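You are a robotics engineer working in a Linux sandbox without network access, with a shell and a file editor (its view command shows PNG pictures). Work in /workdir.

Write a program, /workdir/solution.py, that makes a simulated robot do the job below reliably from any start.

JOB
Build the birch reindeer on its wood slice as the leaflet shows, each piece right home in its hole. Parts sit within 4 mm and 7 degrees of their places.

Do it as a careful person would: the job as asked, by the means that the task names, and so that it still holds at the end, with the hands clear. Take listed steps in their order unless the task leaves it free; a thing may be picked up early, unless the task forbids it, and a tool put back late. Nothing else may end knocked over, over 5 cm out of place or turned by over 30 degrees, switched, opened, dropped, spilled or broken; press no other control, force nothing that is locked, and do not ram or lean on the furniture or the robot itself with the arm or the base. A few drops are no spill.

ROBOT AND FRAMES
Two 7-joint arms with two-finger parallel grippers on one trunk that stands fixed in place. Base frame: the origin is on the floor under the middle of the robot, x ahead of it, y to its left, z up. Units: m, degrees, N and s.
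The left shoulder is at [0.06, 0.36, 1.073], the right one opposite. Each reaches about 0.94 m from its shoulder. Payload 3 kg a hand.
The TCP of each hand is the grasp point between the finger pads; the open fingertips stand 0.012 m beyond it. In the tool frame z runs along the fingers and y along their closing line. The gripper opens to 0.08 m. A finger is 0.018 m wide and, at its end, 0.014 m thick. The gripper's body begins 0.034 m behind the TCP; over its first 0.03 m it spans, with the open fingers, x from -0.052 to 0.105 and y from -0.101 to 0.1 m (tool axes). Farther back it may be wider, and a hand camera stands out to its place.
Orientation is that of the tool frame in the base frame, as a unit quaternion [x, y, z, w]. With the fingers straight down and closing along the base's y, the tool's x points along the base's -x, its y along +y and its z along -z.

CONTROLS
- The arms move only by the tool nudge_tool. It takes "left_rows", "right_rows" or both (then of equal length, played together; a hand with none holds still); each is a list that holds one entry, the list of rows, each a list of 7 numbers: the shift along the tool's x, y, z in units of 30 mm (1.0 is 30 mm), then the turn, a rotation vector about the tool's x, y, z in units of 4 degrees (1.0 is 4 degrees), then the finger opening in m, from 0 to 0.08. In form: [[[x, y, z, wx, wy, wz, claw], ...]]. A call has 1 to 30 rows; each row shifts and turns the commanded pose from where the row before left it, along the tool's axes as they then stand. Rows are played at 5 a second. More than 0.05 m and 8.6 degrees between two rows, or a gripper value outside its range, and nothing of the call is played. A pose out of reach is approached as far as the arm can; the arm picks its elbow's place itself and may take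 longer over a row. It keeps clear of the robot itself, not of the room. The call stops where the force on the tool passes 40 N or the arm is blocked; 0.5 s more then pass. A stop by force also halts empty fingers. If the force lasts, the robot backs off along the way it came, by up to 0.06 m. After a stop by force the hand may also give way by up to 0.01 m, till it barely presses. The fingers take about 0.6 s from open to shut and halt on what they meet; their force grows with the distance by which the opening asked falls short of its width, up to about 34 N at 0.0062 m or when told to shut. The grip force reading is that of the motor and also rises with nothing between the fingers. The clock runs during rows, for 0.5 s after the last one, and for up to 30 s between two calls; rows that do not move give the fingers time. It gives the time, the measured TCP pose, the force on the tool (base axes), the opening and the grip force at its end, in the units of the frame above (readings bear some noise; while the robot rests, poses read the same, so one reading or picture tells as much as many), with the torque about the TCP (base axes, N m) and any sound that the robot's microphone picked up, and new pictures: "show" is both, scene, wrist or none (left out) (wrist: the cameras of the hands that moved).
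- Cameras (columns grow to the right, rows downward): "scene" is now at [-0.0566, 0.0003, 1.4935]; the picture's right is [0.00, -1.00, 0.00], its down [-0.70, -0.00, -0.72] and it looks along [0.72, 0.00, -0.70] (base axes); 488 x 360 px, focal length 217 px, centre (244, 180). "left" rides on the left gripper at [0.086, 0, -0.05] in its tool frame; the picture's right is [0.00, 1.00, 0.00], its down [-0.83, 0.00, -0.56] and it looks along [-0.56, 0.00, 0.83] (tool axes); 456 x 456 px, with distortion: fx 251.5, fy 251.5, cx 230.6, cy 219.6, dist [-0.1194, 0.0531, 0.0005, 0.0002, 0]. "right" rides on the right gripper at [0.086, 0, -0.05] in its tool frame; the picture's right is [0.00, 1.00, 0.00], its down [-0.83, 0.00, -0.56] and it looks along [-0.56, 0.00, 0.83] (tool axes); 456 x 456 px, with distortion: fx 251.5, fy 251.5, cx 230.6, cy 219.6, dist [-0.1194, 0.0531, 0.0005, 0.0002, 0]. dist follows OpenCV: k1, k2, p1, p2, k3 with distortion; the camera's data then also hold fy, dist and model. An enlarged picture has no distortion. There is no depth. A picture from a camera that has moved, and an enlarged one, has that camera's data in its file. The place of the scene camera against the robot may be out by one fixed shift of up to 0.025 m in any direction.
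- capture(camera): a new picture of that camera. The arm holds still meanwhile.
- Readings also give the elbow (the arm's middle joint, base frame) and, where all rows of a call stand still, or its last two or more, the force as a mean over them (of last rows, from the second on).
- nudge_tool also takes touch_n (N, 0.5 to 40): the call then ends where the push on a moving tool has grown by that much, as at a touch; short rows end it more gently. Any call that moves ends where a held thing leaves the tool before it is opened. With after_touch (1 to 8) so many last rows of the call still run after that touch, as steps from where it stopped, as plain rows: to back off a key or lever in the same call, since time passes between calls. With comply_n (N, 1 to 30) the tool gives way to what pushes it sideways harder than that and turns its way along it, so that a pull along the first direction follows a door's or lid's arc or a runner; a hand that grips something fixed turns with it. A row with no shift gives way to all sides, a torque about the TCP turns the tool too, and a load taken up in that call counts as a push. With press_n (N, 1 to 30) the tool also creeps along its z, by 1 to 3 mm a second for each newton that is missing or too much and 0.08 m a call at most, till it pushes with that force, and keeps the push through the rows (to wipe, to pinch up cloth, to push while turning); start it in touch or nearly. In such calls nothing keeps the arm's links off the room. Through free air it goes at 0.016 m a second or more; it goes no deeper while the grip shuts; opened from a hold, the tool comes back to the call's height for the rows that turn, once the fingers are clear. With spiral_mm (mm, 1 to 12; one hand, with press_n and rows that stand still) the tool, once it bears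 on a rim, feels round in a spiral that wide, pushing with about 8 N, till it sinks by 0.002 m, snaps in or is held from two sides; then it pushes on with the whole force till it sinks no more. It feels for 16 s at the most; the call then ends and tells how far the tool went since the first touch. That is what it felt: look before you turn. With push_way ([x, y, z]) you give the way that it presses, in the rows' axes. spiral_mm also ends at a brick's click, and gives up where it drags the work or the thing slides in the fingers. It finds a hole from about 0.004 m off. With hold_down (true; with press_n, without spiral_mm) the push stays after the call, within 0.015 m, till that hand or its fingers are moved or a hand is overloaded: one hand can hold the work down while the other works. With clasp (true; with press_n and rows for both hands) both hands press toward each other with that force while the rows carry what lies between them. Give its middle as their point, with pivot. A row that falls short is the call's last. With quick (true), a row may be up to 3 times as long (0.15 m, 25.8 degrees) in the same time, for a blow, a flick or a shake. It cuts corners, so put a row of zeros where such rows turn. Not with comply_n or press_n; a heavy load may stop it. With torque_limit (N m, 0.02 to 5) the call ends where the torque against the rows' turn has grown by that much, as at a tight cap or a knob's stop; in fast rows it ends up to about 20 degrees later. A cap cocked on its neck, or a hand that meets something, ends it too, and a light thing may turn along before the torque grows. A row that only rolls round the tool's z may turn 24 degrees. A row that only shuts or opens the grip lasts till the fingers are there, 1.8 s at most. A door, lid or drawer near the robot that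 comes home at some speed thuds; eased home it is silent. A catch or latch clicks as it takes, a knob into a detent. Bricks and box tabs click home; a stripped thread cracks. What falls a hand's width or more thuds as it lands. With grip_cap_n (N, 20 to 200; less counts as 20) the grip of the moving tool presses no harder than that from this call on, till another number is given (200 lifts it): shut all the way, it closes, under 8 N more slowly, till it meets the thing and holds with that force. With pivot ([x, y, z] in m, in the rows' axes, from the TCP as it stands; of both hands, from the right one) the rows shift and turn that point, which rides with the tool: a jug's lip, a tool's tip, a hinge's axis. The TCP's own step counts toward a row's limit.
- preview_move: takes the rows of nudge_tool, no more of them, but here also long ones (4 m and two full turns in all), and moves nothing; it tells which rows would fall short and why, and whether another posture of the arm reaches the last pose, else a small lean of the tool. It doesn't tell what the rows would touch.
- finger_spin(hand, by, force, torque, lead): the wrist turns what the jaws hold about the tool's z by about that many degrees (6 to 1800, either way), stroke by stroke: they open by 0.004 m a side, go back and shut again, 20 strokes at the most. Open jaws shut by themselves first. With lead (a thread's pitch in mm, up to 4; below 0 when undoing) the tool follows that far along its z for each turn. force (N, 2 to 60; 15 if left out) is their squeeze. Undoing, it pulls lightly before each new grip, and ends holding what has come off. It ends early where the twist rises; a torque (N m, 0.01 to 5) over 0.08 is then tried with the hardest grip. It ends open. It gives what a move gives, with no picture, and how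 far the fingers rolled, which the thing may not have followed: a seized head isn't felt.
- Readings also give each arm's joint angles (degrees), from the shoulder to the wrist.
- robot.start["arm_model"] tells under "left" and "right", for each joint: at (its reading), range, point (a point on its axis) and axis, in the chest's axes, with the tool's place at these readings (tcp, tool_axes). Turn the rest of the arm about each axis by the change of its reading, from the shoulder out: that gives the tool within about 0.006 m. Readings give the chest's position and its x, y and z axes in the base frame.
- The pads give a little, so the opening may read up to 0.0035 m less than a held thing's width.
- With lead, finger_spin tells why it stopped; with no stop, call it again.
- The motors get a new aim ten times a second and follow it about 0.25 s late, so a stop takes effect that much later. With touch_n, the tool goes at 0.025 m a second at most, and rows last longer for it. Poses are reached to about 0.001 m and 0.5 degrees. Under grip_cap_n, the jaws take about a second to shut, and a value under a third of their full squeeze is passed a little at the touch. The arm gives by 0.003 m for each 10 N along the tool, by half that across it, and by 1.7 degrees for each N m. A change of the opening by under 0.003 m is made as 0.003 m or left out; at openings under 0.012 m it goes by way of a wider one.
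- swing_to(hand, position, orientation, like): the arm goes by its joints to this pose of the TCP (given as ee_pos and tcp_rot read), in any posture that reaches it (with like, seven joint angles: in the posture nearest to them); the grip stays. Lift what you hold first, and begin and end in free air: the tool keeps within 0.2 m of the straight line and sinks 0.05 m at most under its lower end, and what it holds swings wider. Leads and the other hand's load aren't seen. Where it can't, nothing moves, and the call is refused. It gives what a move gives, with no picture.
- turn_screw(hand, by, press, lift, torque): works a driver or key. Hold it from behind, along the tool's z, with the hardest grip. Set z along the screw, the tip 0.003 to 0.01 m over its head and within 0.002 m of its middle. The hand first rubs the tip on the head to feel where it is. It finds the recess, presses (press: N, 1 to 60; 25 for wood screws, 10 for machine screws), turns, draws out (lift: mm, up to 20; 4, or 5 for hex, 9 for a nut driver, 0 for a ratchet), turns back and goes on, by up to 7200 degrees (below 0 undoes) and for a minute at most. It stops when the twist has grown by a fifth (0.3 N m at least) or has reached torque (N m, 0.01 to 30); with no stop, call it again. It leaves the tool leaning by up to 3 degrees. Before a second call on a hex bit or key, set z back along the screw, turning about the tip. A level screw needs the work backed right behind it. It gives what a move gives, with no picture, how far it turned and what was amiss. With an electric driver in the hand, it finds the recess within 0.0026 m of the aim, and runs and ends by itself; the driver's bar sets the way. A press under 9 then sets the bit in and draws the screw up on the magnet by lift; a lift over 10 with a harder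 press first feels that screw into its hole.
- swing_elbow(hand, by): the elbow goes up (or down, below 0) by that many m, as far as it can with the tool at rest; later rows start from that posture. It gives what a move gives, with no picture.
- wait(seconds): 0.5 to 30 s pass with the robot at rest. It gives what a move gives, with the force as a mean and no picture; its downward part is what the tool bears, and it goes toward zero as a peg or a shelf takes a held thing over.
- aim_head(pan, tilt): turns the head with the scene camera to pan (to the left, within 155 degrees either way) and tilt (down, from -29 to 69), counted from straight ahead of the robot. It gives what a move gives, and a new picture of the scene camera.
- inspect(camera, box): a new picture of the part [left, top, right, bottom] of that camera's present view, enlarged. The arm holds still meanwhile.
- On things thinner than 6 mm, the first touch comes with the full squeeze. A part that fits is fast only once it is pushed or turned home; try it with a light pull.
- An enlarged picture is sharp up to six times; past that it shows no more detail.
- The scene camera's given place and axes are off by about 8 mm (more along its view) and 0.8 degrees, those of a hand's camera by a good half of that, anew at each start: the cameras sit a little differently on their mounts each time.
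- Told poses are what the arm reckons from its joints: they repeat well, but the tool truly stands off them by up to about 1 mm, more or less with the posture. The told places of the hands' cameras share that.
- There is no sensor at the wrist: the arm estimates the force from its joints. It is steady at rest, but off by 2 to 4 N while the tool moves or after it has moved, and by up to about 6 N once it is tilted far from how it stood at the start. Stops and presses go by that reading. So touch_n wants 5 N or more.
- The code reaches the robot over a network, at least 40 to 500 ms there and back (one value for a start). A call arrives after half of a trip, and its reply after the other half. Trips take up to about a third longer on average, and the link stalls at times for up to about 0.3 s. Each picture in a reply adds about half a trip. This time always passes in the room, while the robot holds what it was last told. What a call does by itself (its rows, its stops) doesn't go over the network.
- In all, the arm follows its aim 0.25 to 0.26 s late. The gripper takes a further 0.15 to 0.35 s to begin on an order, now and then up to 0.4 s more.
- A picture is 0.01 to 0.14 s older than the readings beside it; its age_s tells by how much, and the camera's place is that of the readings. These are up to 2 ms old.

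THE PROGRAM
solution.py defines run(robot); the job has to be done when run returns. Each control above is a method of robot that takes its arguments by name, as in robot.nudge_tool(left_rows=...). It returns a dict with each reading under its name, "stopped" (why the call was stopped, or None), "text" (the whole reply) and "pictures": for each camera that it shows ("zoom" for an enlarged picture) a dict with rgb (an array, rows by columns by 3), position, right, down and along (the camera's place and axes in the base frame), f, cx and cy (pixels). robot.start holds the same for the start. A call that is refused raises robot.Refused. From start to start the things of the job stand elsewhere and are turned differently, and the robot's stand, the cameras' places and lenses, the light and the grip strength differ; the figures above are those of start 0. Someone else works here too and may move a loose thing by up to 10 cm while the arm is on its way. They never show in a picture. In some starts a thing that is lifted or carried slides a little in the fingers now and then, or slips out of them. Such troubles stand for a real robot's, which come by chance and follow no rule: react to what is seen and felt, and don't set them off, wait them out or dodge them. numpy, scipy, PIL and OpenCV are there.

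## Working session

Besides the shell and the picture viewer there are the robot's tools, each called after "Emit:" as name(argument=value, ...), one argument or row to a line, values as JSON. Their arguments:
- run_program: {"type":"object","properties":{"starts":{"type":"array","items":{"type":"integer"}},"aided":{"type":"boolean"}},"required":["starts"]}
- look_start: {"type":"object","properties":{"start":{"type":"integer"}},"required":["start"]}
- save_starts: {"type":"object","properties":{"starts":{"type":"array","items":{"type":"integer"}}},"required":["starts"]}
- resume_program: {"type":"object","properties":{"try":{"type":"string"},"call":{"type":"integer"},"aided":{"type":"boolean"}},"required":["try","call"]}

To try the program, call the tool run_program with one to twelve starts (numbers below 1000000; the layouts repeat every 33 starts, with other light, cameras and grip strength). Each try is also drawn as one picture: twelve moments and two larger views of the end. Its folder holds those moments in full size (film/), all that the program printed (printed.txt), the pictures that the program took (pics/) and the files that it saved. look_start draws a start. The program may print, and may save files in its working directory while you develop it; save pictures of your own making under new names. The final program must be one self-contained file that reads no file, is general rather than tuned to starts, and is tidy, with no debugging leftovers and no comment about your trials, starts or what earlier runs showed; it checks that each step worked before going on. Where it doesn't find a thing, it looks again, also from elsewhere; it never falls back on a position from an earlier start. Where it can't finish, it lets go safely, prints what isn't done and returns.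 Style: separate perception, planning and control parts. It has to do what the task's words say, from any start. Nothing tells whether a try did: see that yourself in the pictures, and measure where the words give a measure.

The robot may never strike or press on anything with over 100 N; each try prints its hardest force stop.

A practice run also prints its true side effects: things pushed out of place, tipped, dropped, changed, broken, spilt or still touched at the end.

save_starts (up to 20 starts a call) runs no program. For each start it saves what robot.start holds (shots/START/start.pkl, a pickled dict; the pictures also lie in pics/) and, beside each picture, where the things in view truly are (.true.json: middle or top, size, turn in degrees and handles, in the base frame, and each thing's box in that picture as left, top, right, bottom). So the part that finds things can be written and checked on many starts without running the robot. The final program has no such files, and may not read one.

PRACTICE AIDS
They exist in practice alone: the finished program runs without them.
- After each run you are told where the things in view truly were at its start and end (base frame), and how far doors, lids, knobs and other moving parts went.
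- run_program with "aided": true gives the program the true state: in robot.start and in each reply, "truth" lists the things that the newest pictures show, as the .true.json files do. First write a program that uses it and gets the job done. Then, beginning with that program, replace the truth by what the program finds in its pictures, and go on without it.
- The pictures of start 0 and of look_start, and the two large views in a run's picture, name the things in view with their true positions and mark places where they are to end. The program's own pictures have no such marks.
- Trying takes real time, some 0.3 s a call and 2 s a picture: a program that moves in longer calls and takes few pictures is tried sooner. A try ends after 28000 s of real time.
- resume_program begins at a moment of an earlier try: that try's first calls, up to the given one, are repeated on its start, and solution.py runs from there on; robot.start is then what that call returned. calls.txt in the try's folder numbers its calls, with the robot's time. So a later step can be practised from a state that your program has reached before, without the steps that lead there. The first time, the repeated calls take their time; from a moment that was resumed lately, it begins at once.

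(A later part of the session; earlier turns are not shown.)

```bash
cd /workdir && ls && wc -l src/* && cat build.sh && cat src/00_head* src/10_geometry* src/20_models*
```

```text
build.sh
dev
lay.py
mont.py
pics
plotlay.py
prog.py
runs
shots
solution.py
src
start0
    27 src/00_head.py
   199 src/10_geometry.py
   339 src/20_models.py
   215 src/30_perception.py
   211 src/35_edges.py
   518 src/40_planning.py
    87 src/50_control.py
   443 src/60_job.py
  2039 total
#!/bin/bash
cd /workdir; cat src/*.py > prog.py; cp prog.py solution.py
if [ "$1" = dev ]; then cat dev/rec2.py >> solution.py; fi
python -c "import ast;ast.parse(open('/workdir/solution.py').read())"
"""Builds the birch reindeer on its wood slice, in the leaflet's order.

Parts: geometry, part models, perception, planning, control, and the job itself.
Lengths are in m, angles in degrees, poses are 4x4 matrices in the robot's base frame.
"""
import collections
import copy
import functools
import itertools
from dataclasses import dataclass, field, replace

import cv2
import numpy as np
from scipy import ndimage
from scipy.optimize import least_squares
from scipy.spatial import cKDTree
from scipy.spatial.transform import Rotation

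MM = 0.001
X, Y, Z = np.eye(3)
WORKSPACE = ((0.46, 1.02), (-0.52, 0.64))   # the stretch of x and y that the hands can work on
TABLE_GUESS = 0.74                          # the table's height, till it is measured
TALLEST = 0.275                             # the leaflets' height


class Trouble(Exception):
    """A step did not work out; the message says what was seen or felt."""


# ======================================================================================
# Geometry
# ======================================================================================

def unit(v):
    v = np.asarray(v, float)
    return v / np.maximum(np.linalg.norm(v, axis=-1, keepdims=True), 1e-12)


def frame(rotation=None, position=(0, 0, 0)):
    pose = np.eye(4)
    if rotation is not None:
        pose[:3, :3] = rotation
    pose[:3, 3] = position
    return pose


def shift(x=0.0, y=0.0, z=0.0):
    return frame(None, (x, y, z))


def turn(axis, degrees):
    return frame(Rotation.from_rotvec(unit(axis) * np.radians(degrees)).as_matrix())


def inverse(pose):
    return frame(pose[:3, :3].T, -pose[:3, :3].T @ pose[:3, 3])


def apply(pose, points):
    return np.asarray(points) @ pose[:3, :3].T + pose[:3, 3]


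def moved(pose, offset):
    """The pose shifted by an offset in base axes."""
    return shift(*offset) @ pose


def twisted(pose, step):
    """The pose after a small shift and rotation vector (radians), both in its own axes."""
    return pose @ frame(Rotation.from_rotvec(step[3:]).as_matrix(), step[:3])


def nudged(pose, steps, axes=np.eye(3)):
    """The pose after each of many small shifts and turns about its origin, given in other axes."""
    poses = np.tile(pose, (len(steps), 1, 1))
    poses[:, :3, :3] = Rotation.from_rotvec(steps[:, 3:] @ axes.T).as_matrix() @ pose[:3, :3]
    poses[:, :3, 3] += steps[:, :3] @ axes.T
    return poses


def difference(a, b):
    """The step for which twisted(a, step) is b."""
    rel = inverse(a) @ b
    return np.r_[rel[:3, 3], Rotation.from_matrix(rel[:3, :3]).as_rotvec()]


def gap(a, b):
    """Distance and angle between two poses."""
    step = difference(a, b)
    return np.linalg.norm(step[:3]), np.degrees(np.linalg.norm(step[3:]))


def line(a, b, stride, turning=7.0):
    """Poses on the straight way from a to b, at most a stride and so many degrees apart."""
    (distance, angle), step = gap(a, b), difference(a, b)
    count = int(max(distance / stride, angle / turning)) + 1
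    return [twisted(a, step * (k + 1) / count) for k in range(count)]


def angle_between(u, v):
    return np.degrees(np.arccos(np.clip(unit(u) @ unit(v), -1, 1)))


def heading(direction):
    return np.degrees(np.arctan2(direction[1], direction[0]))


def wrap(degrees):
    return (degrees + 180) % 360 - 180


def ramp(values, low, high):
    return np.clip((values - low) / (high - low), 0, 1)


def spread(points, count):
    """An even selection of so many points."""
    return points[np.linspace(0, len(points) - 1, min(count, len(points))).astype(int)]


def swing(u, v):
    """The smallest rotation that takes direction u to direction v."""
    axis = np.cross(u, v)
    return turn(axis, angle_between(u, v)) if np.linalg.norm(axis) > 1e-9 else np.eye(4)


@dataclass
class Solid:
    """A box, optionally cut round: about one axis (a cylinder) or about its origin (a ball)."""
    low: np.ndarray
    high: np.ndarray
    pose: np.ndarray = field(default_factory=lambda: np.eye(4))
    round_axes: np.ndarray = None
    radius: float = 0.0

    def at(self, pose):
        return Solid(self.low, self.high, pose @ self.pose, self.round_axes, self.radius)

    def grown(self, margin):
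        return Solid(self.low - margin, self.high + margin, self.pose, self.round_axes, self.radius + margin)

    def local(self, points):
        return (points - self.pose[:3, 3]) @ self.pose[:3, :3]

    def distance(self, points):
        """Signed distance of points from the surface, never overrated."""
        p = self.local(points)
        out = np.maximum(self.low - p, p - self.high)
        if self.round_axes is not None:
            radial = np.linalg.norm(p * self.round_axes, axis=-1, keepdims=True) - self.radius
            flat = np.where(self.round_axes > 0, out, -1.0).max(-1, keepdims=True)
            along = np.where(self.round_axes > 0, -1.0, out).max(-1, keepdims=True)
            out = np.concatenate([np.maximum(radial, flat), along], -1)
        return np.linalg.norm(np.maximum(out, 0), axis=-1) + np.minimum(out.max(-1), 0)

    def span(self, origin, directions):
        """How far along rays from one origin they enter and leave; enter > leave for a miss."""
        o, d = self.local(origin), directions @ self.pose[:3, :3]
        d = np.where(np.abs(d) < 1e-9, 1e-9, d)
        a, b = (self.low - o) / d, (self.high - o) / d
        enter, leave = np.minimum(a, b).max(-1), np.maximum(a, b).min(-1)
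        if self.round_axes is not None:
            o, d = o * self.round_axes, d * self.round_axes
            square = (d * d).sum(-1)
            middle = -(d @ o) / square
            half = middle ** 2 - (o @ o - self.radius ** 2) / square
            root = np.sqrt(np.maximum(half, 0))
            enter = np.where(half > 0, np.maximum(enter, middle - root), np.inf)
            leave = np.minimum(leave, middle + root)
        return enter, leave

    def surface(self, spacing):
        """Points spread over the surface."""
        counts = np.ceil((self.high - self.low) / spacing).astype(int) + 1
        ticks = [np.linspace(a, b, n) for a, b, n in zip(self.low, self.high, counts)]
        p = np.stack(np.meshgrid(*ticks, indexing="ij"), -1).reshape(-1, 3)
        p = p[(np.isclose(p, self.low) | np.isclose(p, self.high)).any(1)]
        if self.round_axes is not None:
            radial = np.linalg.norm(p * self.round_axes, axis=1, keepdims=True)
            p = p * np.where(self.round_axes > 0, np.minimum(1, self.radius / (radial + 1e-9)), 1)
        return apply(self.pose, p)


def box(low, high):
    return Solid(np.array(low) * MM, np.array(high) * MM)


def rod(radius, bottom, top):
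    """An upright cylinder; sizes in mm, as for box, log and ball."""
    return Solid(np.array([-radius, -radius, bottom]) * MM, np.array([radius, radius, top]) * MM,
                 round_axes=X + Y, radius=radius * MM)


def log(radius, length, flat):
    """A cylinder along x, cut flat so far under its axis."""
    return Solid(np.array([-length / 2, -radius, -flat]) * MM, np.array([length / 2, radius, radius]) * MM,
                 round_axes=Y + Z, radius=radius * MM)


def ball(radius):
    return Solid(-np.ones(3) * radius * MM, np.ones(3) * radius * MM, round_axes=np.ones(3), radius=radius * MM)


def hidden(eye, points, solids, slack=0.6 * MM):
    """Which points one of the solids hides from the eye."""
    reach = np.linalg.norm(points - eye, axis=-1)
    directions = (points - eye) / reach[..., None]
    covered = np.zeros(reach.shape, bool)
    for solid in solids:
        enter, leave = solid.span(eye, directions)
        covered |= np.minimum(leave, reach) - np.maximum(enter, 0) > slack
    return covered


class Hull:
    """Solids that move together, for telling how clear they are of other things."""

    def __init__(self, solids, spacing):
        self.solids = solids
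        self.points = np.concatenate([s.surface(spacing) for s in solids])
        self.low, self.high = self.points.min(0), self.points.max(0)

    def clearance(self, points, enough):
        for axis in (2, 0, 1):
            points = points[(points[:, axis] > self.low[axis] - enough) & (points[:, axis] < self.high[axis] + enough)]
        return min([enough] + [s.distance(points).min() for s in self.solids if len(points)])


# ======================================================================================
# Models of the kit and of the gripper (sizes in mm)
#
# A part's z points out of the hole that it sits in, and a log's x the way the reindeer faces.
# An edge is an array of samples: a point, the tangent there, and the way to its dark side, if any.
# ======================================================================================

PALE, RED, DARK, NOT_TABLE = range(4)
DOWN = frame(np.diag([-1.0, 1.0, -1.0]))
SPINS = [turn(Z, a) for a in range(0, 360, 15)]
FULLY_OPEN = 0.08
LEG_HOLES = [(42, 11), (42, -11), (-42, 11), (-42, -11)]


def at_mm(x=0.0, y=0.0, z=0.0):
    return shift(x * MM, y * MM, z * MM)


def circle(centre, radius, axis=Z, count=36, dark=False):
    u = unit(np.cross(axis, Y if abs(axis[1]) < 0.9 else X))
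    t = np.linspace(0, 2 * np.pi, count, endpoint=False)[:, None]
    out = np.cos(t) * u + np.sin(t) * np.cross(axis, u)
    return np.stack([(np.array(centre) + radius * out) * MM, np.cross(axis, out), -out * dark], 1)


def segment(a, b, count, dark=(0, 0, 0)):
    a, b = np.array(a, float), np.array(b, float)
    points = a + (np.arange(count)[:, None] + 0.7) / (count + 0.4) * (b - a)
    return np.stack([points * MM, np.tile(unit(b - a), (count, 1)), np.tile(dark, (count, 1))], 1)


def slot(x, y, length, width):
    middle = np.array([x, y, 0])
    corners = [middle + (i * width / 2, j * length / 2, 0) for i, j in ((1, 1), (-1, 1), (-1, -1), (1, -1))]
    return np.concatenate([segment(a, b, 5, unit(middle - (a + b) / 2))
                           for a, b in zip(corners, corners[1:] + corners[:1])])


def draped(edge, radius):
    """An edge drawn in plan, laid onto the top of a log of this radius."""
    y = edge[:, 0, 1]
    z = np.sqrt((radius * MM) ** 2 - y ** 2)
    edge[:, 0, 2] = z
    edge[:, 1:, 2] = -edge[:, 1:, 1] * (y / z)[:, None]
    return edge


def placed_edge(pose, edge):
    edge = edge @ pose[:3, :3].T
    edge[:, 0] += pose[:3, 3]
    return edge


def log_edges(radius, length, flat):
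    half = np.sqrt(radius ** 2 - flat ** 2)
    edges = []
    for s in (1, -1):
        end = circle((s * length / 2, 0, 0), radius, X, 48)
        edges += [end[end[:, 0, 2] > -flat * MM],
                  segment((s * length / 2, -half, -flat), (s * length / 2, half, -flat), 12),
                  segment((-length / 2, s * half, -flat), (length / 2, s * half, -flat), 16)]
    return edges


def box_edges(solid, spacing=2.0):
    corners = np.array(list(itertools.product(*zip(solid.low, solid.high))))
    return [segment(apply(solid.pose, a) / MM, apply(solid.pose, b) / MM, int(np.linalg.norm(b - a) / MM / spacing) + 1)
            for a, b in itertools.combinations(corners, 2) if np.count_nonzero(a != b) == 1]


def silhouette(solid, eye):
    """The edge along which the eye's rays graze a round solid."""
    across, r = solid.local(eye) / MM * solid.round_axes, solid.radius / MM
    distance = max(np.linalg.norm(across), r * 1.01)
    centre, breadth = unit(across) * r * r / distance, r * np.sqrt(1 - (r / distance) ** 2)
    if solid.round_axes.all():
        return placed_edge(solid.pose, circle(centre, breadth, unit(across), 48))
    axis = 1 - solid.round_axes
    side = breadth * np.cross(axis, unit(across))
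    a, b = axis * solid.low / MM + centre, axis * solid.high / MM + centre
    count = int(np.clip(np.linalg.norm(b - a) / 1.2, 12, 36))
    edge = np.concatenate([segment(a + s * side, b + s * side, count) for s in (1, -1)])
    return placed_edge(solid.pose, edge[(edge[:, 0] >= solid.low - 1e-6).all(1)])


@dataclass(eq=False)
class Grip:
    """Where the tool stands in a part's frame, how wide the part is there, and how much it is disliked."""
    pose: np.ndarray
    width: float
    cost: float = 0.0

    @property
    def opening(self):
        """How far the fingers open to come and to go."""
        return min(self.width + 12 * MM, FULLY_OPEN)


def grips_at(points, width, tilts, ways=(0,), shallow=0, heading=0):
    """Grips at points (x, z, cost) that close along y and are tilted about that line.
    A shallow one takes the part with the very fingertips, as is needed for what lies flat on the table."""
    return [Grip(turn(Z, heading) @ at_mm(x, 0, z) @ turn(Y, sign * tilt) @ turn(Z, way) @ at_mm(z=shallow) @ DOWN,
                 width * MM, cost + 0.012 * tilt + 0.3 * shallow)
            for x, z, cost in points for tilt in tilts for sign in ((1, -1) if tilt % 180 else (1,)) for way in ways]


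@dataclass(eq=False)
class Kind:
    """All that is known beforehand about one kind of thing."""
    name: str
    colour: int
    solids: list
    rests: list                                       # poses on a table at z = 0, the usual one first
    edges: list = field(default_factory=list)
    rounded: list = field(default_factory=list)       # solids whose silhouette shows
    spots: list = field(default_factory=list)         # dark marks
    spins: bool = False                               # it is the same all round its z
    twins: list = field(default_factory=list)         # other turns that leave it the same
    grips: list = field(default_factory=list)
    entry: float = 0.0                                # how far it travels from its hole's mouth to home
    hole_x: float = 0.0                               # where along x it is plugged together
    count: int = 1

    def __post_init__(self):
        self.points = np.concatenate([s.surface(4 * MM) for s in self.solids])
        self.tip = np.array([self.hole_x, 0, self.points[:, 2].min()])
        self.size = np.linalg.norm(self.points, axis=1).max()
        self.symmetries = np.array([twin @ spin for twin in [np.eye(4)] + self.twins
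                                    for spin in (SPINS if self.spins else SPINS[:1])])

    def distance(self, points):
        return np.min([s.distance(points) for s in self.solids], 0)

    def apart(self, a, b):
        """How far the shape at one pose lies from the shape at another, at the most."""
        marks = np.array([self.points[:, 2].min() * Z, self.points[:, 2].max() * Z]) if self.spins else self.points[::7]
        return np.linalg.norm(apply(a, marks) - apply(b, marks), axis=1).max()

    def outline(self, pose, eye):
        """The edges that can be seen from the eye, in the part's own frame."""
        eye = apply(inverse(pose), eye)
        edge = np.concatenate(self.edges + [silhouette(s, eye) for s in self.rounded])
        return edge[(self.distance(edge[:, 0]) > -0.25 * MM) & ~hidden(eye, edge[:, 0], self.solids)]


def peg_kind(name, radius, length, standing, entry, count):
    half = length / 2
    shank = rod(radius, 2 - half, half - 2)
    return Kind(name, PALE, [shank, rod(radius - 2, -half, half)],
                [at_mm(z=standing + half), at_mm(z=radius) @ turn(Y, 90)],
                [circle((0, 0, s * z), r, count=24) for s in (1, -1) for z, r in ((half, radius - 2), (half - 2, radius))],
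                [shank], spins=True, twins=[turn(Y, 180)], entry=entry * MM, count=count,
                grips=grips_at([(0, half - 11, 0), (0, half - 5, 0.3)], 2 * radius, range(0, 91, 15))
                + grips_at([(0, half - 14, 0)], 2 * radius, (75, 90), shallow=15 - radius))


def log_kind(name, radius, length, flat, features, spots, entry, hole_x=0, knobs=()):
    trunk, half = log(radius, length, flat), length / 2
    places = [(f * (half - 12), 5, 1.5 * f * f) for f in np.linspace(-1, 1, 7)]
    grips = grips_at(places, 2 * radius, (0, 10, 20, 30, 45, 60), (0, 180))
    grips += [Grip(turn(X, roll) @ grip.pose, grip.width, grip.cost + 1.5) for roll in (12, -12)
              for grip in grips_at([(x, 8, cost) for x, _, cost in places[1::2]], 2 * radius, (0, 20, 40), (0, 180))]
    grips += grips_at([(s * (half - 12), 0, 2) for s in (1, -1)], 2 * radius, (90, 120, 150, 180), (0, 180))
    if length * MM < FULLY_OPEN:
        grips += grips_at([(0, 6, 1.2)], length, (0, 15, 30, 45, 90, 135, 180), (0, 180), heading=90)
    return Kind(name, PALE, [trunk, *knobs],
                [at_mm(z=flat), at_mm(z=radius) @ turn(X, 180), at_mm(z=half) @ turn(Y, 90), at_mm(z=half) @ turn(Y, -90)],
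                log_edges(radius, length, flat) + features, [trunk, *knobs], spots,
                grips=grips, entry=entry * MM, hole_x=hole_x * MM)


def pin_kind(name, colour, radius, length):
    head, shank = ball(radius), rod(2.5, 2 - length, 0)
    lean = np.degrees(np.arcsin((radius - 2.4) / (length - 2)))
    return Kind(name, colour, [head, shank, rod(1.3, -length, 0)],
                [at_mm(z=length), at_mm(z=radius) @ turn(Y, 90 - lean)],
                [circle((0, 0, -length), 1.25, count=12), circle((0, 0, 2 - length), 2.5, count=12)], [head, shank],
                spins=True, entry=(length - radius) * MM,
                grips=grips_at([(0, 6, 0)], 2 * radius, range(0, 91, 10))
                + grips_at([(0, 4, 0)], 2 * radius, (45, 60, 75), shallow=5))


def antler_kind():
    def bar(a, b, width):
        along = np.array([b[0] - a[0], 0, b[1] - a[1]])
        return box((-width / 2, -2, 0), (width / 2, 2, np.linalg.norm(along))).at(at_mm(a[0], 0, a[1]) @ swing(Z, along))

    solids = [box((-4, -2, -14), (4, 2, 0)), box((-2.7, -0.9, -16), (2.7, 0.9, -13)), bar((0, 0), (22.2, 54.6), 6.9),
              bar((7.5, 16.3), (33.3, 23.8), 5.5), bar((14.5, 34.2), (37.7, 41.9), 5.5), bar((8.3, 24), (1.8, 49.1), 5.5)]
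    grips = grips_at([(10, 28, 0), (13, 37, 0.3), (19, 47, 0.8), (3, 42, 1.0), (29, 39, 1.2), (25, 21, 1.2)],
                     4, (0, 15, 30, 45, 60, 90), (0, 180))
    grips += grips_at([(0, -7, 0.5)], 4, (90, 120, 150, 180), (0, 180))
    grips += grips_at([(0, -9, 0)], 8, (90,), (0, 180), shallow=11.4, heading=90)
    return Kind("antler", DARK, solids, [at_mm(z=20.5), at_mm(z=2) @ turn(X, 90), at_mm(z=2) @ turn(X, -90)],
                [edge for s in solids for edge in box_edges(s)], grips=grips, entry=16 * MM, count=2)


SLICE = Kind("slice", NOT_TABLE, [rod(78, -24, 0)], [at_mm(z=24)],
             [circle((0, 0, 0), 78, count=60)] + [circle((x, y, 0), 6.2, count=24, dark=True) for x, y in LEG_HOLES],
             spots=[(x, y, 0) for x, y in LEG_HOLES])
LEG = peg_kind("leg", 6, 85, standing=6, entry=14, count=4)
NECK = peg_kind("neck", 8, 60, standing=0, entry=18, count=1)
BODY = log_kind("body", 26, 135, 17,
                [draped(circle((44, 0, 0), 8.15, dark=True), 26), draped(circle((-54, 0, 0), 2.65, count=20, dark=True), 26)]
                + [circle((x, y, -17), 6.2, count=12, dark=True) for x, y in LEG_HOLES],
                [(44, 0, 26), (-54, 0, 26)], entry=12)
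HEAD = log_kind("head", 20, 72, 14,
                [draped(slot(-14, y, 8.4, 4.4), 20) for y in (7.5, -7.5)]
                + [circle((36, 0, 0), 2.65, X, 20, dark=True), circle((-14, 0, -14), 8.15, dark=True)],
                [(-14, 6, 19), (-14, -6, 19), (12, 14, 15), (12, -14, 15), (-14, 0, -14)], entry=14, hole_x=-14,
                knobs=[ball(3).at(at_mm(12, y, 13.4)) for y in (13.4, -13.4)])
COLLAR = Kind("collar", RED, [rod(15, -7, 7)], [at_mm(z=7), at_mm(z=15) @ turn(Y, 90)],
              [circle((0, 0, z), r) for z in (7, -7) for r in (15, 9)], [rod(15, -7, 7)],
              spins=True, twins=[turn(Y, 180)], entry=42 * MM,
              grips=grips_at([(0, 10.5, 0)], 30, (0, 15, 30, 45)) + grips_at([(0, 0, 1)], 30, (45, 90)))
TAIL = pin_kind("tail", PALE, 11, 29.5)
NOSE = pin_kind("nose", RED, 10, 26.5)
ANTLER = antler_kind()
LEG_BLOCK = Kind("leg block", NOT_TABLE, [box((-75, -47.5, -20), (75, 47.5, 0))], [at_mm(z=20)])
ANTLER_BLOCK = Kind("antler block", NOT_TABLE, [box((-25, -88, -20), (25, 88, 0))], [at_mm(z=20)])
KINDS = [SLICE, LEG_BLOCK, ANTLER_BLOCK, BODY, HEAD, LEG, NECK, TAIL, COLLAR, NOSE, ANTLER]


@dataclass(eq=False)
class Thing:
    kind: Kind
    pose: np.ndarray

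    @property
    def position(self):
        return self.pose[:3, 3]

    @property
    def solids(self):
        return [s.at(self.pose) for s in self.kind.solids]

    @property
    def points(self):
        return apply(self.pose, self.kind.points)

    @property
    def tip(self):
        return apply(self.pose, self.kind.tip)

    @property
    def mouth(self):
        """For a part in its seat: where its tip was as it began to enter."""
        return self.tip + self.kind.entry * self.pose[:3, 2]

    def at(self, pose):
        return Thing(self.kind, pose @ self.pose)


def centred(load, grip):
    """A part in the tool frame, after the fingers have drawn it to their middle."""
    pinched = apply(load.pose, grip.pose[:3, 3] * ((0, 0, 1) if load.kind.spins else 1))
    return load.at(shift(y=-pinched[1]))


def joined(things):
    """Things that are plugged together as one thing, in the first one's frame."""
    parts = [t.at(inverse(things[0].pose)) for t in things]
    edges = []
    for part in parts:
        edge = placed_edge(part.pose, np.concatenate(part.kind.edges))
        room = np.min([s.distance(edge[:, 0]) for p in parts if p is not part for s in p.solids] + [np.ones(len(edge))], 0)
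        edges.append(edge[room > 0.6 * MM])
    return Thing(Kind(things[0].kind.name, PALE, [s for p in parts for s in p.solids], [], edges,
                      [s.at(p.pose) for p in parts for s in p.kind.rounded]), things[0].pose)


@dataclass(eq=False)
class Seat:
    """Where a part belongs in its parent's frame, and which of the built parts show where that is."""
    kind: Kind
    parent: Kind
    pose: np.ndarray
    guides: tuple
    snug: bool = False      # a small plug, with little more than a millimetre of lead-in


SEATS = [*[Seat(LEG, SLICE, at_mm(x, y, 28.5), (SLICE, LEG)) for x, y in LEG_HOLES],
         Seat(BODY, SLICE, at_mm(z=76), (SLICE, LEG)),
         Seat(NECK, BODY, at_mm(44, 0, 38), (BODY,)),
         Seat(TAIL, BODY, at_mm(-54, 0, 37.5), (BODY, NECK), True),
         Seat(COLLAR, BODY, at_mm(44, 0, 33), (BODY, NECK)),
         Seat(HEAD, BODY, at_mm(58, 0, 68), (BODY, NECK)),
         *[Seat(ANTLER, HEAD, at_mm(-14, 7.5 * side, 18.5) @ turn(Z, 90 * side), (HEAD,), True) for side in (1, -1)],
         Seat(NOSE, HEAD, at_mm(46) @ turn(Y, 90), (HEAD,), True)]


FINGERTIP = 12.4 * MM
PALM = [box((-20, -101, -60), (20, 101, -34)), box((-31, -101, -115), (31, 101, -58)),
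        box((-52, -35, -90), (-28, 35, -45)), rod(48, -200, -100), box((-40, -40, -165), (88, 40, -115))]
CAMERA_HOUSING = [box((73, -14, -85), (108, 14, -49)), box((20, -14, -100), (90, 14, -62))]
CAMERA_MOUNT = frame(np.array([[0, -0.8271, -0.5621], [1, 0, 0], [0, -0.5621, 0.8271]]), (0.086, 0, -0.05))


def finger_solids(opening):
    """The fingers in the tool frame; the pad's far corners are cut off."""
    w = opening / MM / 2
    finger = [box((-9, w, -10), (9, w + 14, 9.6)), box((-6.6, w, -10), (6.6, w + 14, FINGERTIP / MM)),
              box((-10.5, w + 4, -36), (10.5, w + 27, -20)), box((-10, w + 3, -20), (10, w + 20, -9))]
    return finger + [s.at(turn(Z, 180)) for s in finger]


@functools.cache
def gripper_hulls(opening):
    return [Hull(finger_solids(opening), 5 * MM), Hull(PALM, 12 * MM), Hull(CAMERA_HOUSING, 12 * MM)]


def room_around(hulls, points, enough):
    return min(hull.clearance(points, enough) for hull in hulls)


@functools.cache
def usable_grips(kind):
    """The grips that the gripper can come to and shut on without touching the part elsewhere."""
    def fits(grip):
        points = apply(inverse(grip.pose), kind.points)
        coming = np.concatenate([points + back * MM * Z for back in (0, 15, 30, 45)])
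        return (room_around(gripper_hulls(grip.width + 4 * MM), points, 5 * MM) > 1.5 * MM
                and room_around(gripper_hulls(grip.opening), coming, 5 * MM) > 3 * MM)

    return [grip for grip in kind.grips if fits(grip)]


@functools.cache
def passing_costs(kind):
    """For each two grips on a part: how tight it is for one hand to give by one and the other to take by the other."""
    grips = usable_grips(kind)
    shapes = [apply(g.pose, np.concatenate([hull.points for hull in gripper_hulls(g.opening)])) for g in grips]
    room = np.zeros((len(grips), len(grips)))
    for (i, a), (j, b) in itertools.combinations(enumerate(grips), 2):
        if angle_between(a.pose[:3, 2], b.pose[:3, 2]) > 85 and gap(a.pose, b.pose)[0] > 22 * MM:
            room[i, j] = room[j, i] = room_around(gripper_hulls(a.opening), apply(inverse(a.pose), shapes[j]), 20 * MM)
    return np.where(room > 5 * MM, 2 * (1 - room / (20 * MM)) ** 2, np.inf)
```

```bash
cd /workdir && cat src/30_perception* src/35_edges*
```

```text
# ======================================================================================
# Perception
# ======================================================================================

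@dataclass(eq=False)
class View:
    """An undistorted picture from a hand's camera, and how that hand stood."""
    image: np.ndarray
    focal: float
    centre: np.ndarray
    tool: np.ndarray
    mount: np.ndarray
    hand_solids: list       # what there is of the robot's hands and their loads

    @property
    def camera(self):
        return self.tool @ self.mount

    @property
    def eye(self):
        return self.camera[:3, 3]

    def project(self, points):
        """Pixels and depths of points."""
        p = apply(inverse(self.camera), points)
        depth = np.maximum(p[..., 2], 1e-3)
        return p[..., :2] / depth[..., None] * self.focal + self.centre, depth

    def inside(self, pixels, margin=0):
        return ((pixels >= margin) & (pixels < np.array(self.image.shape[1::-1]) - 1 - margin)).all(-1)

    def framing(self, point, radius):
        """The focal length and centre of an enlargement that shows so much around a point."""
        pixel, depth = self.project(point)
        zoom = np.clip(len(self.image) * depth / (2 * radius * self.focal), 1, 6)
        return self.focal * zoom, (self.centre - pixel) * zoom + len(self.image) / 2

    def covered(self, solids, margin):
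        """The pixels that show these solids, or lie within a margin of them."""
        mask = np.zeros(self.image.shape[:2], np.uint8)
        for solid in solids:
            pixels, depth = self.project(solid.surface(10 * MM))
            if (depth > 0.01).any():
                cv2.fillConvexPoly(mask, cv2.convexHull(pixels[depth > 0.01].astype(np.int32)), 1)
        return cv2.dilate(mask, np.ones((2 * margin + 1,) * 2, np.uint8)) > 0


# ---------- the whole table, by colour ----------

def colour_shares(image):
    """How far each pixel is of each colour class, judged against the table, which is the bluest thing."""
    logs = np.log(cv2.GaussianBlur(image, (0, 0), 0.7) + 4)
    warmth, redness = logs[..., 0] - logs[..., 2], 0.5 * (logs[..., 0] + logs[..., 2]) - logs[..., 1]
    warmth = warmth - np.median(warmth[warmth < np.percentile(warmth, 5) + 0.2])
    light = logs.mean(-1)
    dip = cv2.morphologyEx(light, cv2.MORPH_BLACKHAT, cv2.getStructuringElement(cv2.MORPH_ELLIPSE, (27, 27)))
    solid, red, brown = ramp(warmth, 0.16, 0.32), ramp(redness, 0.15, 0.35), ramp(warmth, 0.76, 0.9)
    dark = ramp(dip, 0.2, 0.5) * ramp(warmth, 0.1, 0.25) * (1 - red)
    return np.stack([solid * (1 - brown) * (1 - red), red * solid, dark, solid])


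class Template:
    """Points at which a thing in a given rest shows its colour, lacks it, and has dark marks."""

    def __init__(self, kind, rest):
        self.kind, self.rest = kind, rest
        low, high = apply(rest, kind.points).min(0), apply(rest, kind.points).max(0)
        floor = 22 * MM if kind in (LEG, ANTLER) and rest is kind.rests[0] else 2 * MM
        box_low = np.maximum(low - 5 * MM, (-1, -1, floor))
        local = apply(inverse(rest), np.random.default_rng(0).uniform(box_low, high + 5 * MM, (40000, 3)))
        depth = kind.distance(local)
        core = kind.solids[0].distance(local) if kind in (NOSE, TAIL) else depth
        inside, outside = (core < -0.8 * MM) & (core > -4 * MM), (depth > 2 * MM) & (depth < 5 * MM)
        eyes = [apply(inverse(rest) @ turn(Z, a), (400, 0, 900)) for a in range(0, 360, 45)]
        outside &= sum(~hidden(eye, local - unit(eye), kind.solids) for eye in eyes) >= 3
        if kind is COLLAR:
            radial = np.hypot(local[:, 0], local[:, 1])
            inside, outside = inside & (radial > 10 * MM), outside | ((radial < 4 * MM) & (depth < 0))
        self.inside, self.outside = spread(local[inside], 90), spread(local[outside], 90)
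        spots = np.array(kind.spots).reshape(-1, 3) * MM
        self.spots = spots[apply(rest, spots)[:, 2] > high[2] - 8 * MM]
        self.anchor = apply(rest, np.array((11, 0, 27)) * MM if kind is ANTLER else np.zeros(3))
        self.round = kind.spins and abs(rest[2, 2]) > 0.99
        self.half_width = 2.5 * MM if kind is ANTLER else (high - low)[:2].min() / 2


class Survey:
    """What a set of wide views shows of the table."""

    def __init__(self, views, table):
        self.views, self.table = views, table
        self.shares = [colour_shares(v.image) for v in views]
        self.blind = [v.covered(v.hand_solids, 12) for v in views]
        self.random = np.random.default_rng(0)

    def sample(self, points, colour, blind=None):
        """Over the views that show each point: the mean and the least share of a colour, and the least
        share of anything but table. All are nan where no view shows the point."""
        total, count = np.zeros((2,) + points.shape[:-1], np.float32)
        least, solid = np.ones((2,) + points.shape[:-1], np.float32)
        for view, shares, mask in zip(self.views, self.shares, blind or self.blind):
            pixels, _ = view.project(points)
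            seen = view.inside(pixels)
            u, v = (pixels[seen] + 0.5).astype(int).T
            seen[seen] = shown = ~mask[v, u]
            u, v = u[shown], v[shown]
            total[seen] += shares[colour][v, u]
            count[seen] += 1
            least[seen] = np.minimum(least[seen], shares[colour][v, u])
            solid[seen] = np.minimum(solid[seen], shares[NOT_TABLE][v, u])
        return np.where(count > 0, [total / np.maximum(count, 1), least, solid], np.nan)

    def grid(self, spacing, height):
        (x0, x1), (y0, y1) = WORKSPACE
        return np.stack(np.meshgrid(np.arange(x0, x1, spacing), np.arange(y0, y1, spacing), self.table + height,
                                    indexing="ij"), -1)[:, :, 0]

    def score(self, template, poses):
        """How well a thing at each of these poses agrees with the views, from 0 to a little over 1."""
        def at(points):
            return points @ poses[:, :3, :3].transpose(0, 2, 1) + poses[:, None, :3, 3]

        colour = template.kind.colour
        mean, _, solid = self.sample(at(template.inside), colour)
        inside = np.nan_to_num(mean * (0.4 + 0.6 * solid), nan=0.3).mean(1)
        outside = np.nan_to_num(self.sample(at(template.outside), colour)[1], nan=0.5).mean(1)
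        score = inside * (1 - outside)
        if len(template.spots):
            score *= 0.8 + 0.3 * np.nan_to_num(self.sample(at(template.spots), DARK)[0]).mean(1)
        return score

    def seeds(self, template, level):
        """Poses worth a try: the middles of patches of the right colour and breadth, at all headings."""
        spacing = 2 * MM if template.half_width < 16 * MM else 4 * MM
        grid = self.grid(spacing, level + template.anchor[2])
        mean, _, solid = self.sample(grid, template.kind.colour)
        patch = (mean > 0.55) & (solid > 0.3)
        if template.kind is not ANTLER:
            holes, count = ndimage.label(~patch)
            small = ndimage.sum_labels(~patch, holes, np.arange(count + 1)) * spacing ** 2 < 900 * MM ** 2
            patch |= small[holes]
        breadth = ndimage.distance_transform_edt(patch) * spacing
        ridge = breadth >= ndimage.maximum_filter(breadth, 3) - 0.3 * spacing
        places = grid[ridge & (breadth > 0.5 * template.half_width) & (breadth < 1.4 * template.half_width + 5 * MM)]
        headings = [0] if template.round else range(0, 360, 12)
        poses = np.array([turn(Z, a) @ moved(template.rest, -template.anchor) for a in headings])
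        poses = np.repeat(poses[None], len(places), 0)
        poses[..., :3, 3] += places[:, None]
        return poses.reshape(-1, 4, 4)

    def polish(self, template, pose, free):
        """Climbs to the best score near a pose; a free thing may also rise and lean."""
        reach = np.array([3 * MM, 3 * MM, 4 * MM * free, 0.15 * free, 0.15 * free, 0.12 * (not template.round)])
        for scale in (1, 1, 0.7, 0.5, 0.3, 0.2) * (1 + free):
            steps = self.random.normal(size=(40, 6)) * reach * scale
            steps[0] = 0
            poses = nudged(pose, steps)
            scores = self.score(template, poses)
            pose = poses[scores.argmax()]
        return scores.max(), pose

    def candidates(self, template, level=0.0, free=False):
        poses = self.seeds(template, level)
        found = []
        if len(poses):
            scores = self.score(template, poses)
            while len(found) < 2 * template.kind.count + 3 and scores.max() > 0.2:
                best = poses[scores.argmax()]
                found.append((*self.polish(template, best, free), template))
                near = np.linalg.norm(poses[:, :3, 3] - best[:3, 3], axis=1) < 14 * MM
                scores[near & (poses[:, :3, 0] @ best[:3, 0] > 0.5)] = 0
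        return found

    def find(self, wanted, known):
        """Looks for so many things of each kind, in their usual rests first; they may not overlap known ones."""
        things = []

        def missing(kind):
            return wanted[kind] - sum(t.kind is kind for t in things)

        def accept(found, least):
            for score, pose, template in sorted(found, key=lambda f: -f[0]):
                core = apply(pose, template.inside)
                overlap = max([np.mean(t.kind.distance(apply(inverse(t.pose), core)) < 0) for t in known + things] + [0])
                if score > least and missing(template.kind) and overlap < 0.2:
                    things.append(Thing(template.kind, pose))

        usual = [c for kind in wanted if missing(kind) for c in self.candidates(template_of(kind, 0))]
        accept(usual, 0.62)
        fallen = [(score - 0.05, pose, template) for kind in wanted if missing(kind) and kind.grips
                  for rest in range(len(kind.rests)) for level in (0, 21 * MM)
                  for score, pose, template in self.candidates(template_of(kind, rest), level, True)]
        accept(usual + fallen, 0.3)
        return things

    def clutter(self, things):
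        """Points over all else that stands on the table, as high as the views leave room for it."""
        solids = [s for t in things for s in t.solids]
        blind = [mask | v.covered(solids, 5) for v, mask in zip(self.views, self.blind)]
        grid = self.grid(6 * MM, 0)
        standing = ndimage.binary_opening(self.sample(grid + 6 * MM * Z, NOT_TABLE, blind)[1] > 0.4, np.ones((2, 2)))
        points = [np.zeros((0, 3))]
        for height in np.arange(0.01, TALLEST, 0.01):
            rim = standing & ~ndimage.binary_erosion(standing)
            under = standing.copy()
            standing[standing] = ~(self.sample(grid[standing] + height * Z, NOT_TABLE, blind)[1] < 0.4)
            points.append(grid[rim | (under & ~standing)] + height * Z)
        return np.concatenate(points + [grid[standing][::3] + TALLEST * Z])


@functools.cache
def template_of(kind, rest):
    return Template(kind, kind.rests[rest])


# ---------- one thing, by its edges ----------

@dataclass
class Leeway:
    """How far a thing may be from its expected pose: along and about three axes, in mm and degrees."""
    shifts: tuple
    turns: tuple
    axes: np.ndarray = field(default_factory=lambda: np.eye(3))

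    @property
    def sigma(self):
        return np.r_[np.array(self.shifts) * MM, np.radians(self.turns)]

    def about(self, pose):
        return Leeway(self.shifts, self.turns, pose[:3, :3])


UNTUNED_LEEWAY = Leeway((6, 6, 5), (0.8, 0.8, 4))
STANDING_LEEWAY = Leeway((5, 5, 0.7), (0.8, 0.8, 6))
FALLEN_LEEWAY = Leeway((5, 5, 2.5), (7, 7, 8))
GUIDE_LEEWAY = Leeway((3, 3, 0.4), (0.25, 0.25, 3))
LOAD_LEEWAY = Leeway((3, 0.4, 3), (0.8, 5, 1.2))                # in the tool's axes
SLID_LEEWAY = Leeway((7, 0.4, 7), (1.5, 14, 2))
PASSING_LEEWAY = Leeway((1.5, 1.2, 1.5), (0.6, 2, 0.8))
SEATED_LEEWAY = Leeway((1.5, 1.5, 4), (1.2, 1.2, 4))            # in the seat's axes
ARMS_LEEWAY = Leeway((1.5, 1.5, 1.5), (0.25, 0.25, 0.25))       # between what the two arms reckon


@dataclass
class Sighting:
    pose: np.ndarray
    support: float          # the share of its visible edges that the pictures bear out
    samples: int            # how many edge samples were visible


class EdgeFinder:
    """Compares the edges of known shapes with one view."""

    def __init__(self, view, blockers):
        self.view = view
        self.blockers = [s.grown(0.7 * MM) for s in view.hand_solids + blockers]

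    def image(self):
        return cv2.GaussianBlur(self.view.image, (0, 0), 0.7)

    def visible_edge(self, kind, pose):
        edge = placed_edge(pose, kind.outline(pose, self.view.eye))
        pixels, _ = self.view.project(edge[:, 0])
        ends, _ = self.view.project(edge[:, 0] + 0.1 * MM * unit(edge[:, 1]))
        length, inside = np.linalg.norm(ends - pixels, axis=1), self.view.inside(pixels, 4)
        return edge[inside & (length > 0.15 * length[inside].max(initial=0))
                    & ~hidden(self.view.eye, edge[:, 0], self.blockers, 0)]

    def in_picture(self, edge):
        """Pixels, pixel sizes and normals of edge samples; a normal points away from the dark side."""
        pixels, depth = self.view.project(edge[:, 0])
        normal = unit(self.view.project(edge[:, 0] + 0.1 * MM * edge[:, 1])[0] - pixels)[:, ::-1] * [1, -1]
        darker = self.view.project(edge[:, 0] + 0.1 * MM * edge[:, 2])[0] - pixels
        return pixels, depth / self.view.focal, normal * np.where((normal * darker).sum(1) > 0, -1, 1)[:, None]

    def slopes(self, edge, pivot, axes):
        """How far each edge sample moves across itself as the thing shifts, and turns about the pivot."""
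        pixels, _, normal = self.in_picture(edge)
        rays = (pixels - self.view.centre) / self.view.focal
        across = np.c_[normal, -(normal * rays).sum(1)] @ self.view.camera[:3, :3].T
        return np.c_[across @ axes, np.cross(edge[:, 0] - pivot, across) @ axes]

    def nearest_edges(self, pixels, normal, signed, reach):
        """For each sample, the offset along its normal to the likeliest edge, and that edge's strength."""
        stride = max(1.0, reach / 12)
        steps = np.arange(-int(reach / stride) - 5, int(reach / stride) + 6) * stride
        profile = 0
        for side in (-2.0, 0.0, 2.0):
            at = pixels[:, None] + steps[:, None] * normal[:, None] + side * (normal[:, ::-1] * [1, -1])[:, None]
            profile = profile + cv2.remap(self.image, at.astype(np.float32), None, cv2.INTER_LINEAR,
                                          borderMode=cv2.BORDER_REPLICATE) / 3
        slope = ndimage.gaussian_filter1d(profile, 1.2, axis=1, order=1)
        relative = slope / (ndimage.uniform_filter1d(profile, 9, axis=1) + 8)
        light = relative.mean(-1)
        tint = np.linalg.norm(relative - light[..., None], axis=-1)
        strength = np.where(signed[:, None], np.maximum(light, 0), np.hypot(light, 2.5 * tint))
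        peak = (strength >= ndimage.maximum_filter1d(strength, 3, axis=1)) & (np.abs(steps) <= reach)
        merit = np.sqrt(np.minimum(strength, 0.25)) * np.exp(-0.5 * (steps / (0.8 * reach)) ** 2) * peak
        best, rows = np.clip(merit.argmax(1), 3, len(steps) - 4), np.arange(len(pixels))
        near = best[:, None] + np.arange(-3, 4)
        rise = (slope[rows[:, None], near] * unit(slope[rows, best])[:, None]).sum(-1)
        rise = np.maximum(rise - 0.55 * rise.max(1, keepdims=True), 0) + 1e-9
        return (rise * steps[near]).sum(1) / rise.sum(1), strength[rows, best] * (merit.max(1) > 0)

    def matches(self, kind, pose, axes, reach):
        """A row for each visible edge sample: its slopes, the way to its match, how clear that is, the pixel size."""
        edge = self.visible_edge(kind, pose)
        if not len(edge):
            return np.zeros((0, 9))
        pixels, size, normal = self.in_picture(edge)
        offset, strength = self.nearest_edges(pixels, normal, edge[:, 2].any(1), max(4.0, reach / size.mean()))
        return np.c_[self.slopes(edge, pose[:3, 3], axes), offset * size, ramp(strength, 0.008, 0.03), size]

    def rater(self, kind, guess):
        """A function that tells, for poses near the guess, how well each edge sample lies on a strong edge."""
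        edge = spread(self.visible_edge(kind, guess), 130)
        if not len(edge):
            return lambda poses: np.zeros((len(poses), 0))
        _, size, normal = self.in_picture(edge)
        blur = max(1.0, 0.6 * MM / size.mean())
        logs = np.log(cv2.GaussianBlur(self.image, (0, 0), blur) + 8)
        logs = 2.5 * logs - 1.5 * logs.mean(-1, keepdims=True)
        dv, du = np.gradient(logs * blur, axis=(0, 1))
        tensor = np.stack([(du * du).mean(-1), 2 * (du * dv).mean(-1), (dv * dv).mean(-1)], -1)
        form = np.c_[normal[:, 0] ** 2, normal[:, 0] * normal[:, 1], normal[:, 1] ** 2]
        local = apply(inverse(guess), edge[:, 0])

        def rate(poses):
            pixels, _ = self.view.project(local @ poses[:, :3, :3].transpose(0, 2, 1) + poses[:, None, :3, 3])
            u, v = np.clip(pixels + 0.5, 0, np.array(self.image.shape[1::-1]) - 1).astype(int).transpose(2, 0, 1)
            there = tensor[v, u]
            across, whole = (there * form).sum(-1), there[..., 0] + there[..., 2]
            return np.maximum(2 * across / (whole + 1e-9) - 1, 0) ** 2 * np.sqrt(whole / (whole + 0.07 ** 2))

        return rate


def fit(finders, kind, pose, guess, leeway):
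    """Pulls a pose onto the nearest edges of the views, held back by the guess and its leeway."""
    axes, sigma = leeway.axes, leeway.sigma
    for reach in np.array((1.6, 1.1, 0.7, 0.5, 0.5)) * MM:
        rows = np.concatenate([finder.matches(kind, pose, axes, reach) for finder in finders])
        slopes, (wanted, found, size) = rows[:, :6], rows[:, 6:].T
        turned = Rotation.from_matrix(pose[:3, :3] @ guess[:3, :3].T).as_rotvec()
        strayed = np.r_[(pose[:3, 3] - guess[:3, 3]) @ axes, turned @ axes]
        scale, step = np.maximum(reach / 3.5, 0.6 * size), np.zeros(6)
        for _ in range(5):
            weight = found / (1 + ((wanted - slopes @ step) / scale) ** 2) ** 1.5 / edge_noise(size) ** 2
            step = np.linalg.solve(slopes.T @ (weight[:, None] * slopes) + np.diag(sigma ** -2),
                                   slopes.T @ (weight * wanted) - strayed / sigma ** 2)
        pose = nudged(pose, step[None], axes)[0]
    miss = np.abs(wanted - slopes @ step) / np.maximum(0.25 * MM, size)
    return Sighting(pose, np.sum(found * (1 - ramp(miss, 0.7, 1.3))) / (len(rows) + 4), len(rows))


def edge_noise(pixel_size):
    return np.hypot(0.3 * MM, 0.6 * pixel_size)


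def likely_poses(finders, kind, guess, leeway, count):
    """A few distinct poses within the leeway whose edges lie on strong edges of the views."""
    raters = [finder.rater(kind, guess) for finder in finders]
    random, sigma = np.random.default_rng(0), leeway.sigma

    def ranked(steps):
        rates = np.concatenate([rate(nudged(guess, steps, leeway.axes)) for rate in raters], 1)
        return steps[np.argsort(0.004 * ((steps / sigma) ** 2).sum(1) - rates.sum(1) / max(1, rates.shape[1]))]

    steps = random.normal(size=(2500, 6)) * sigma
    fine = np.minimum(sigma, np.r_[[1.2 * MM] * 3, [1.5 * MM / kind.size] * 3])
    for scale in (1.0, 0.5):
        steps = ranked(steps)[:60]
        steps = np.concatenate([steps, np.repeat(steps, 12, 0) + random.normal(size=(720, 6)) * fine * scale])
    chosen = []
    for pose in nudged(guess, ranked(steps), leeway.axes):
        if len(chosen) < count and all(kind.apart(pose, other) > 2.5 * MM for other in chosen):
            chosen.append(pose)
    return chosen


def measure(finders, kind, guess, leeway):
    """The best sighting of a thing of this kind near the guess."""
    starts = [guess] + likely_poses(finders, kind, guess, leeway, 3)
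    sightings = [fit(finders, kind, start, guess, leeway) for start in starts]
    return max(sightings, key=lambda s: s.support - 0.004 * kind.apart(s.pose, guess) / MM)


def look_alikes(thing):
    """The thing's pose, and that of the same thing turned end for end, which wide views may mistake for it."""
    if thing.kind.spins:
        return [thing.pose]
    middle = 17 if thing.kind is ANTLER else 0
    return [thing.pose, thing.pose @ at_mm(middle) @ turn(Z, 180) @ at_mm(-middle)]


def uncertainty(finders, thing, leeway, point):
    """How far off a point of a thing would be at the most, if it were measured in these views."""
    knowledge = np.diag(leeway.sigma ** -2)
    for finder in finders:
        edge = finder.visible_edge(thing.kind, thing.pose)
        slopes = finder.slopes(edge, point, leeway.axes) / edge_noise(finder.in_picture(edge)[1])[:, None]
        knowledge += slopes.T @ slopes / 16
    variance = np.linalg.inv(knowledge)
    return np.sqrt(np.trace(variance[:3, :3]) + np.trace(variance[3:, 3:]) * (15 * MM) ** 2)


def calibrate(views, sightings):
    """The camera's mount and the slice's pose that best explain where each view saw the slice, and the misfit."""
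    marks = np.array(SLICE.spots + [(0, 60, 0), (0, -60, 0)]) * MM
    seen = [apply(inverse(view.camera), apply(sighting.pose, marks)) for view, sighting in zip(views, sightings)]
    level = frame(turn(Z, heading(sightings[0].pose[:3, 0]))[:3, :3], sightings[0].pose[:3, 3])

    def unpack(x):
        return twisted(CAMERA_MOUNT, x[:6]), twisted(level, np.r_[x[6:9], 0, 0, x[9]])

    def errors(x):
        mount, pose = unpack(x)
        expected = [apply(inverse(view.tool @ mount), apply(pose, marks)) for view in views]
        misses = [e[:, :2] - s[:, :2] / s[:, 2:] * e[:, 2:] for e, s in zip(expected, seen)]
        return np.r_[np.ravel(misses) / (0.3 * MM), x[:3] / (5 * MM), x[3:6] / np.radians(0.6)]

    solution = least_squares(errors, np.zeros(10), x_scale=MM, loss="soft_l1")
    return *unpack(solution.x), 0.3 * MM * np.sqrt(np.mean(solution.fun[:-6] ** 2))
```

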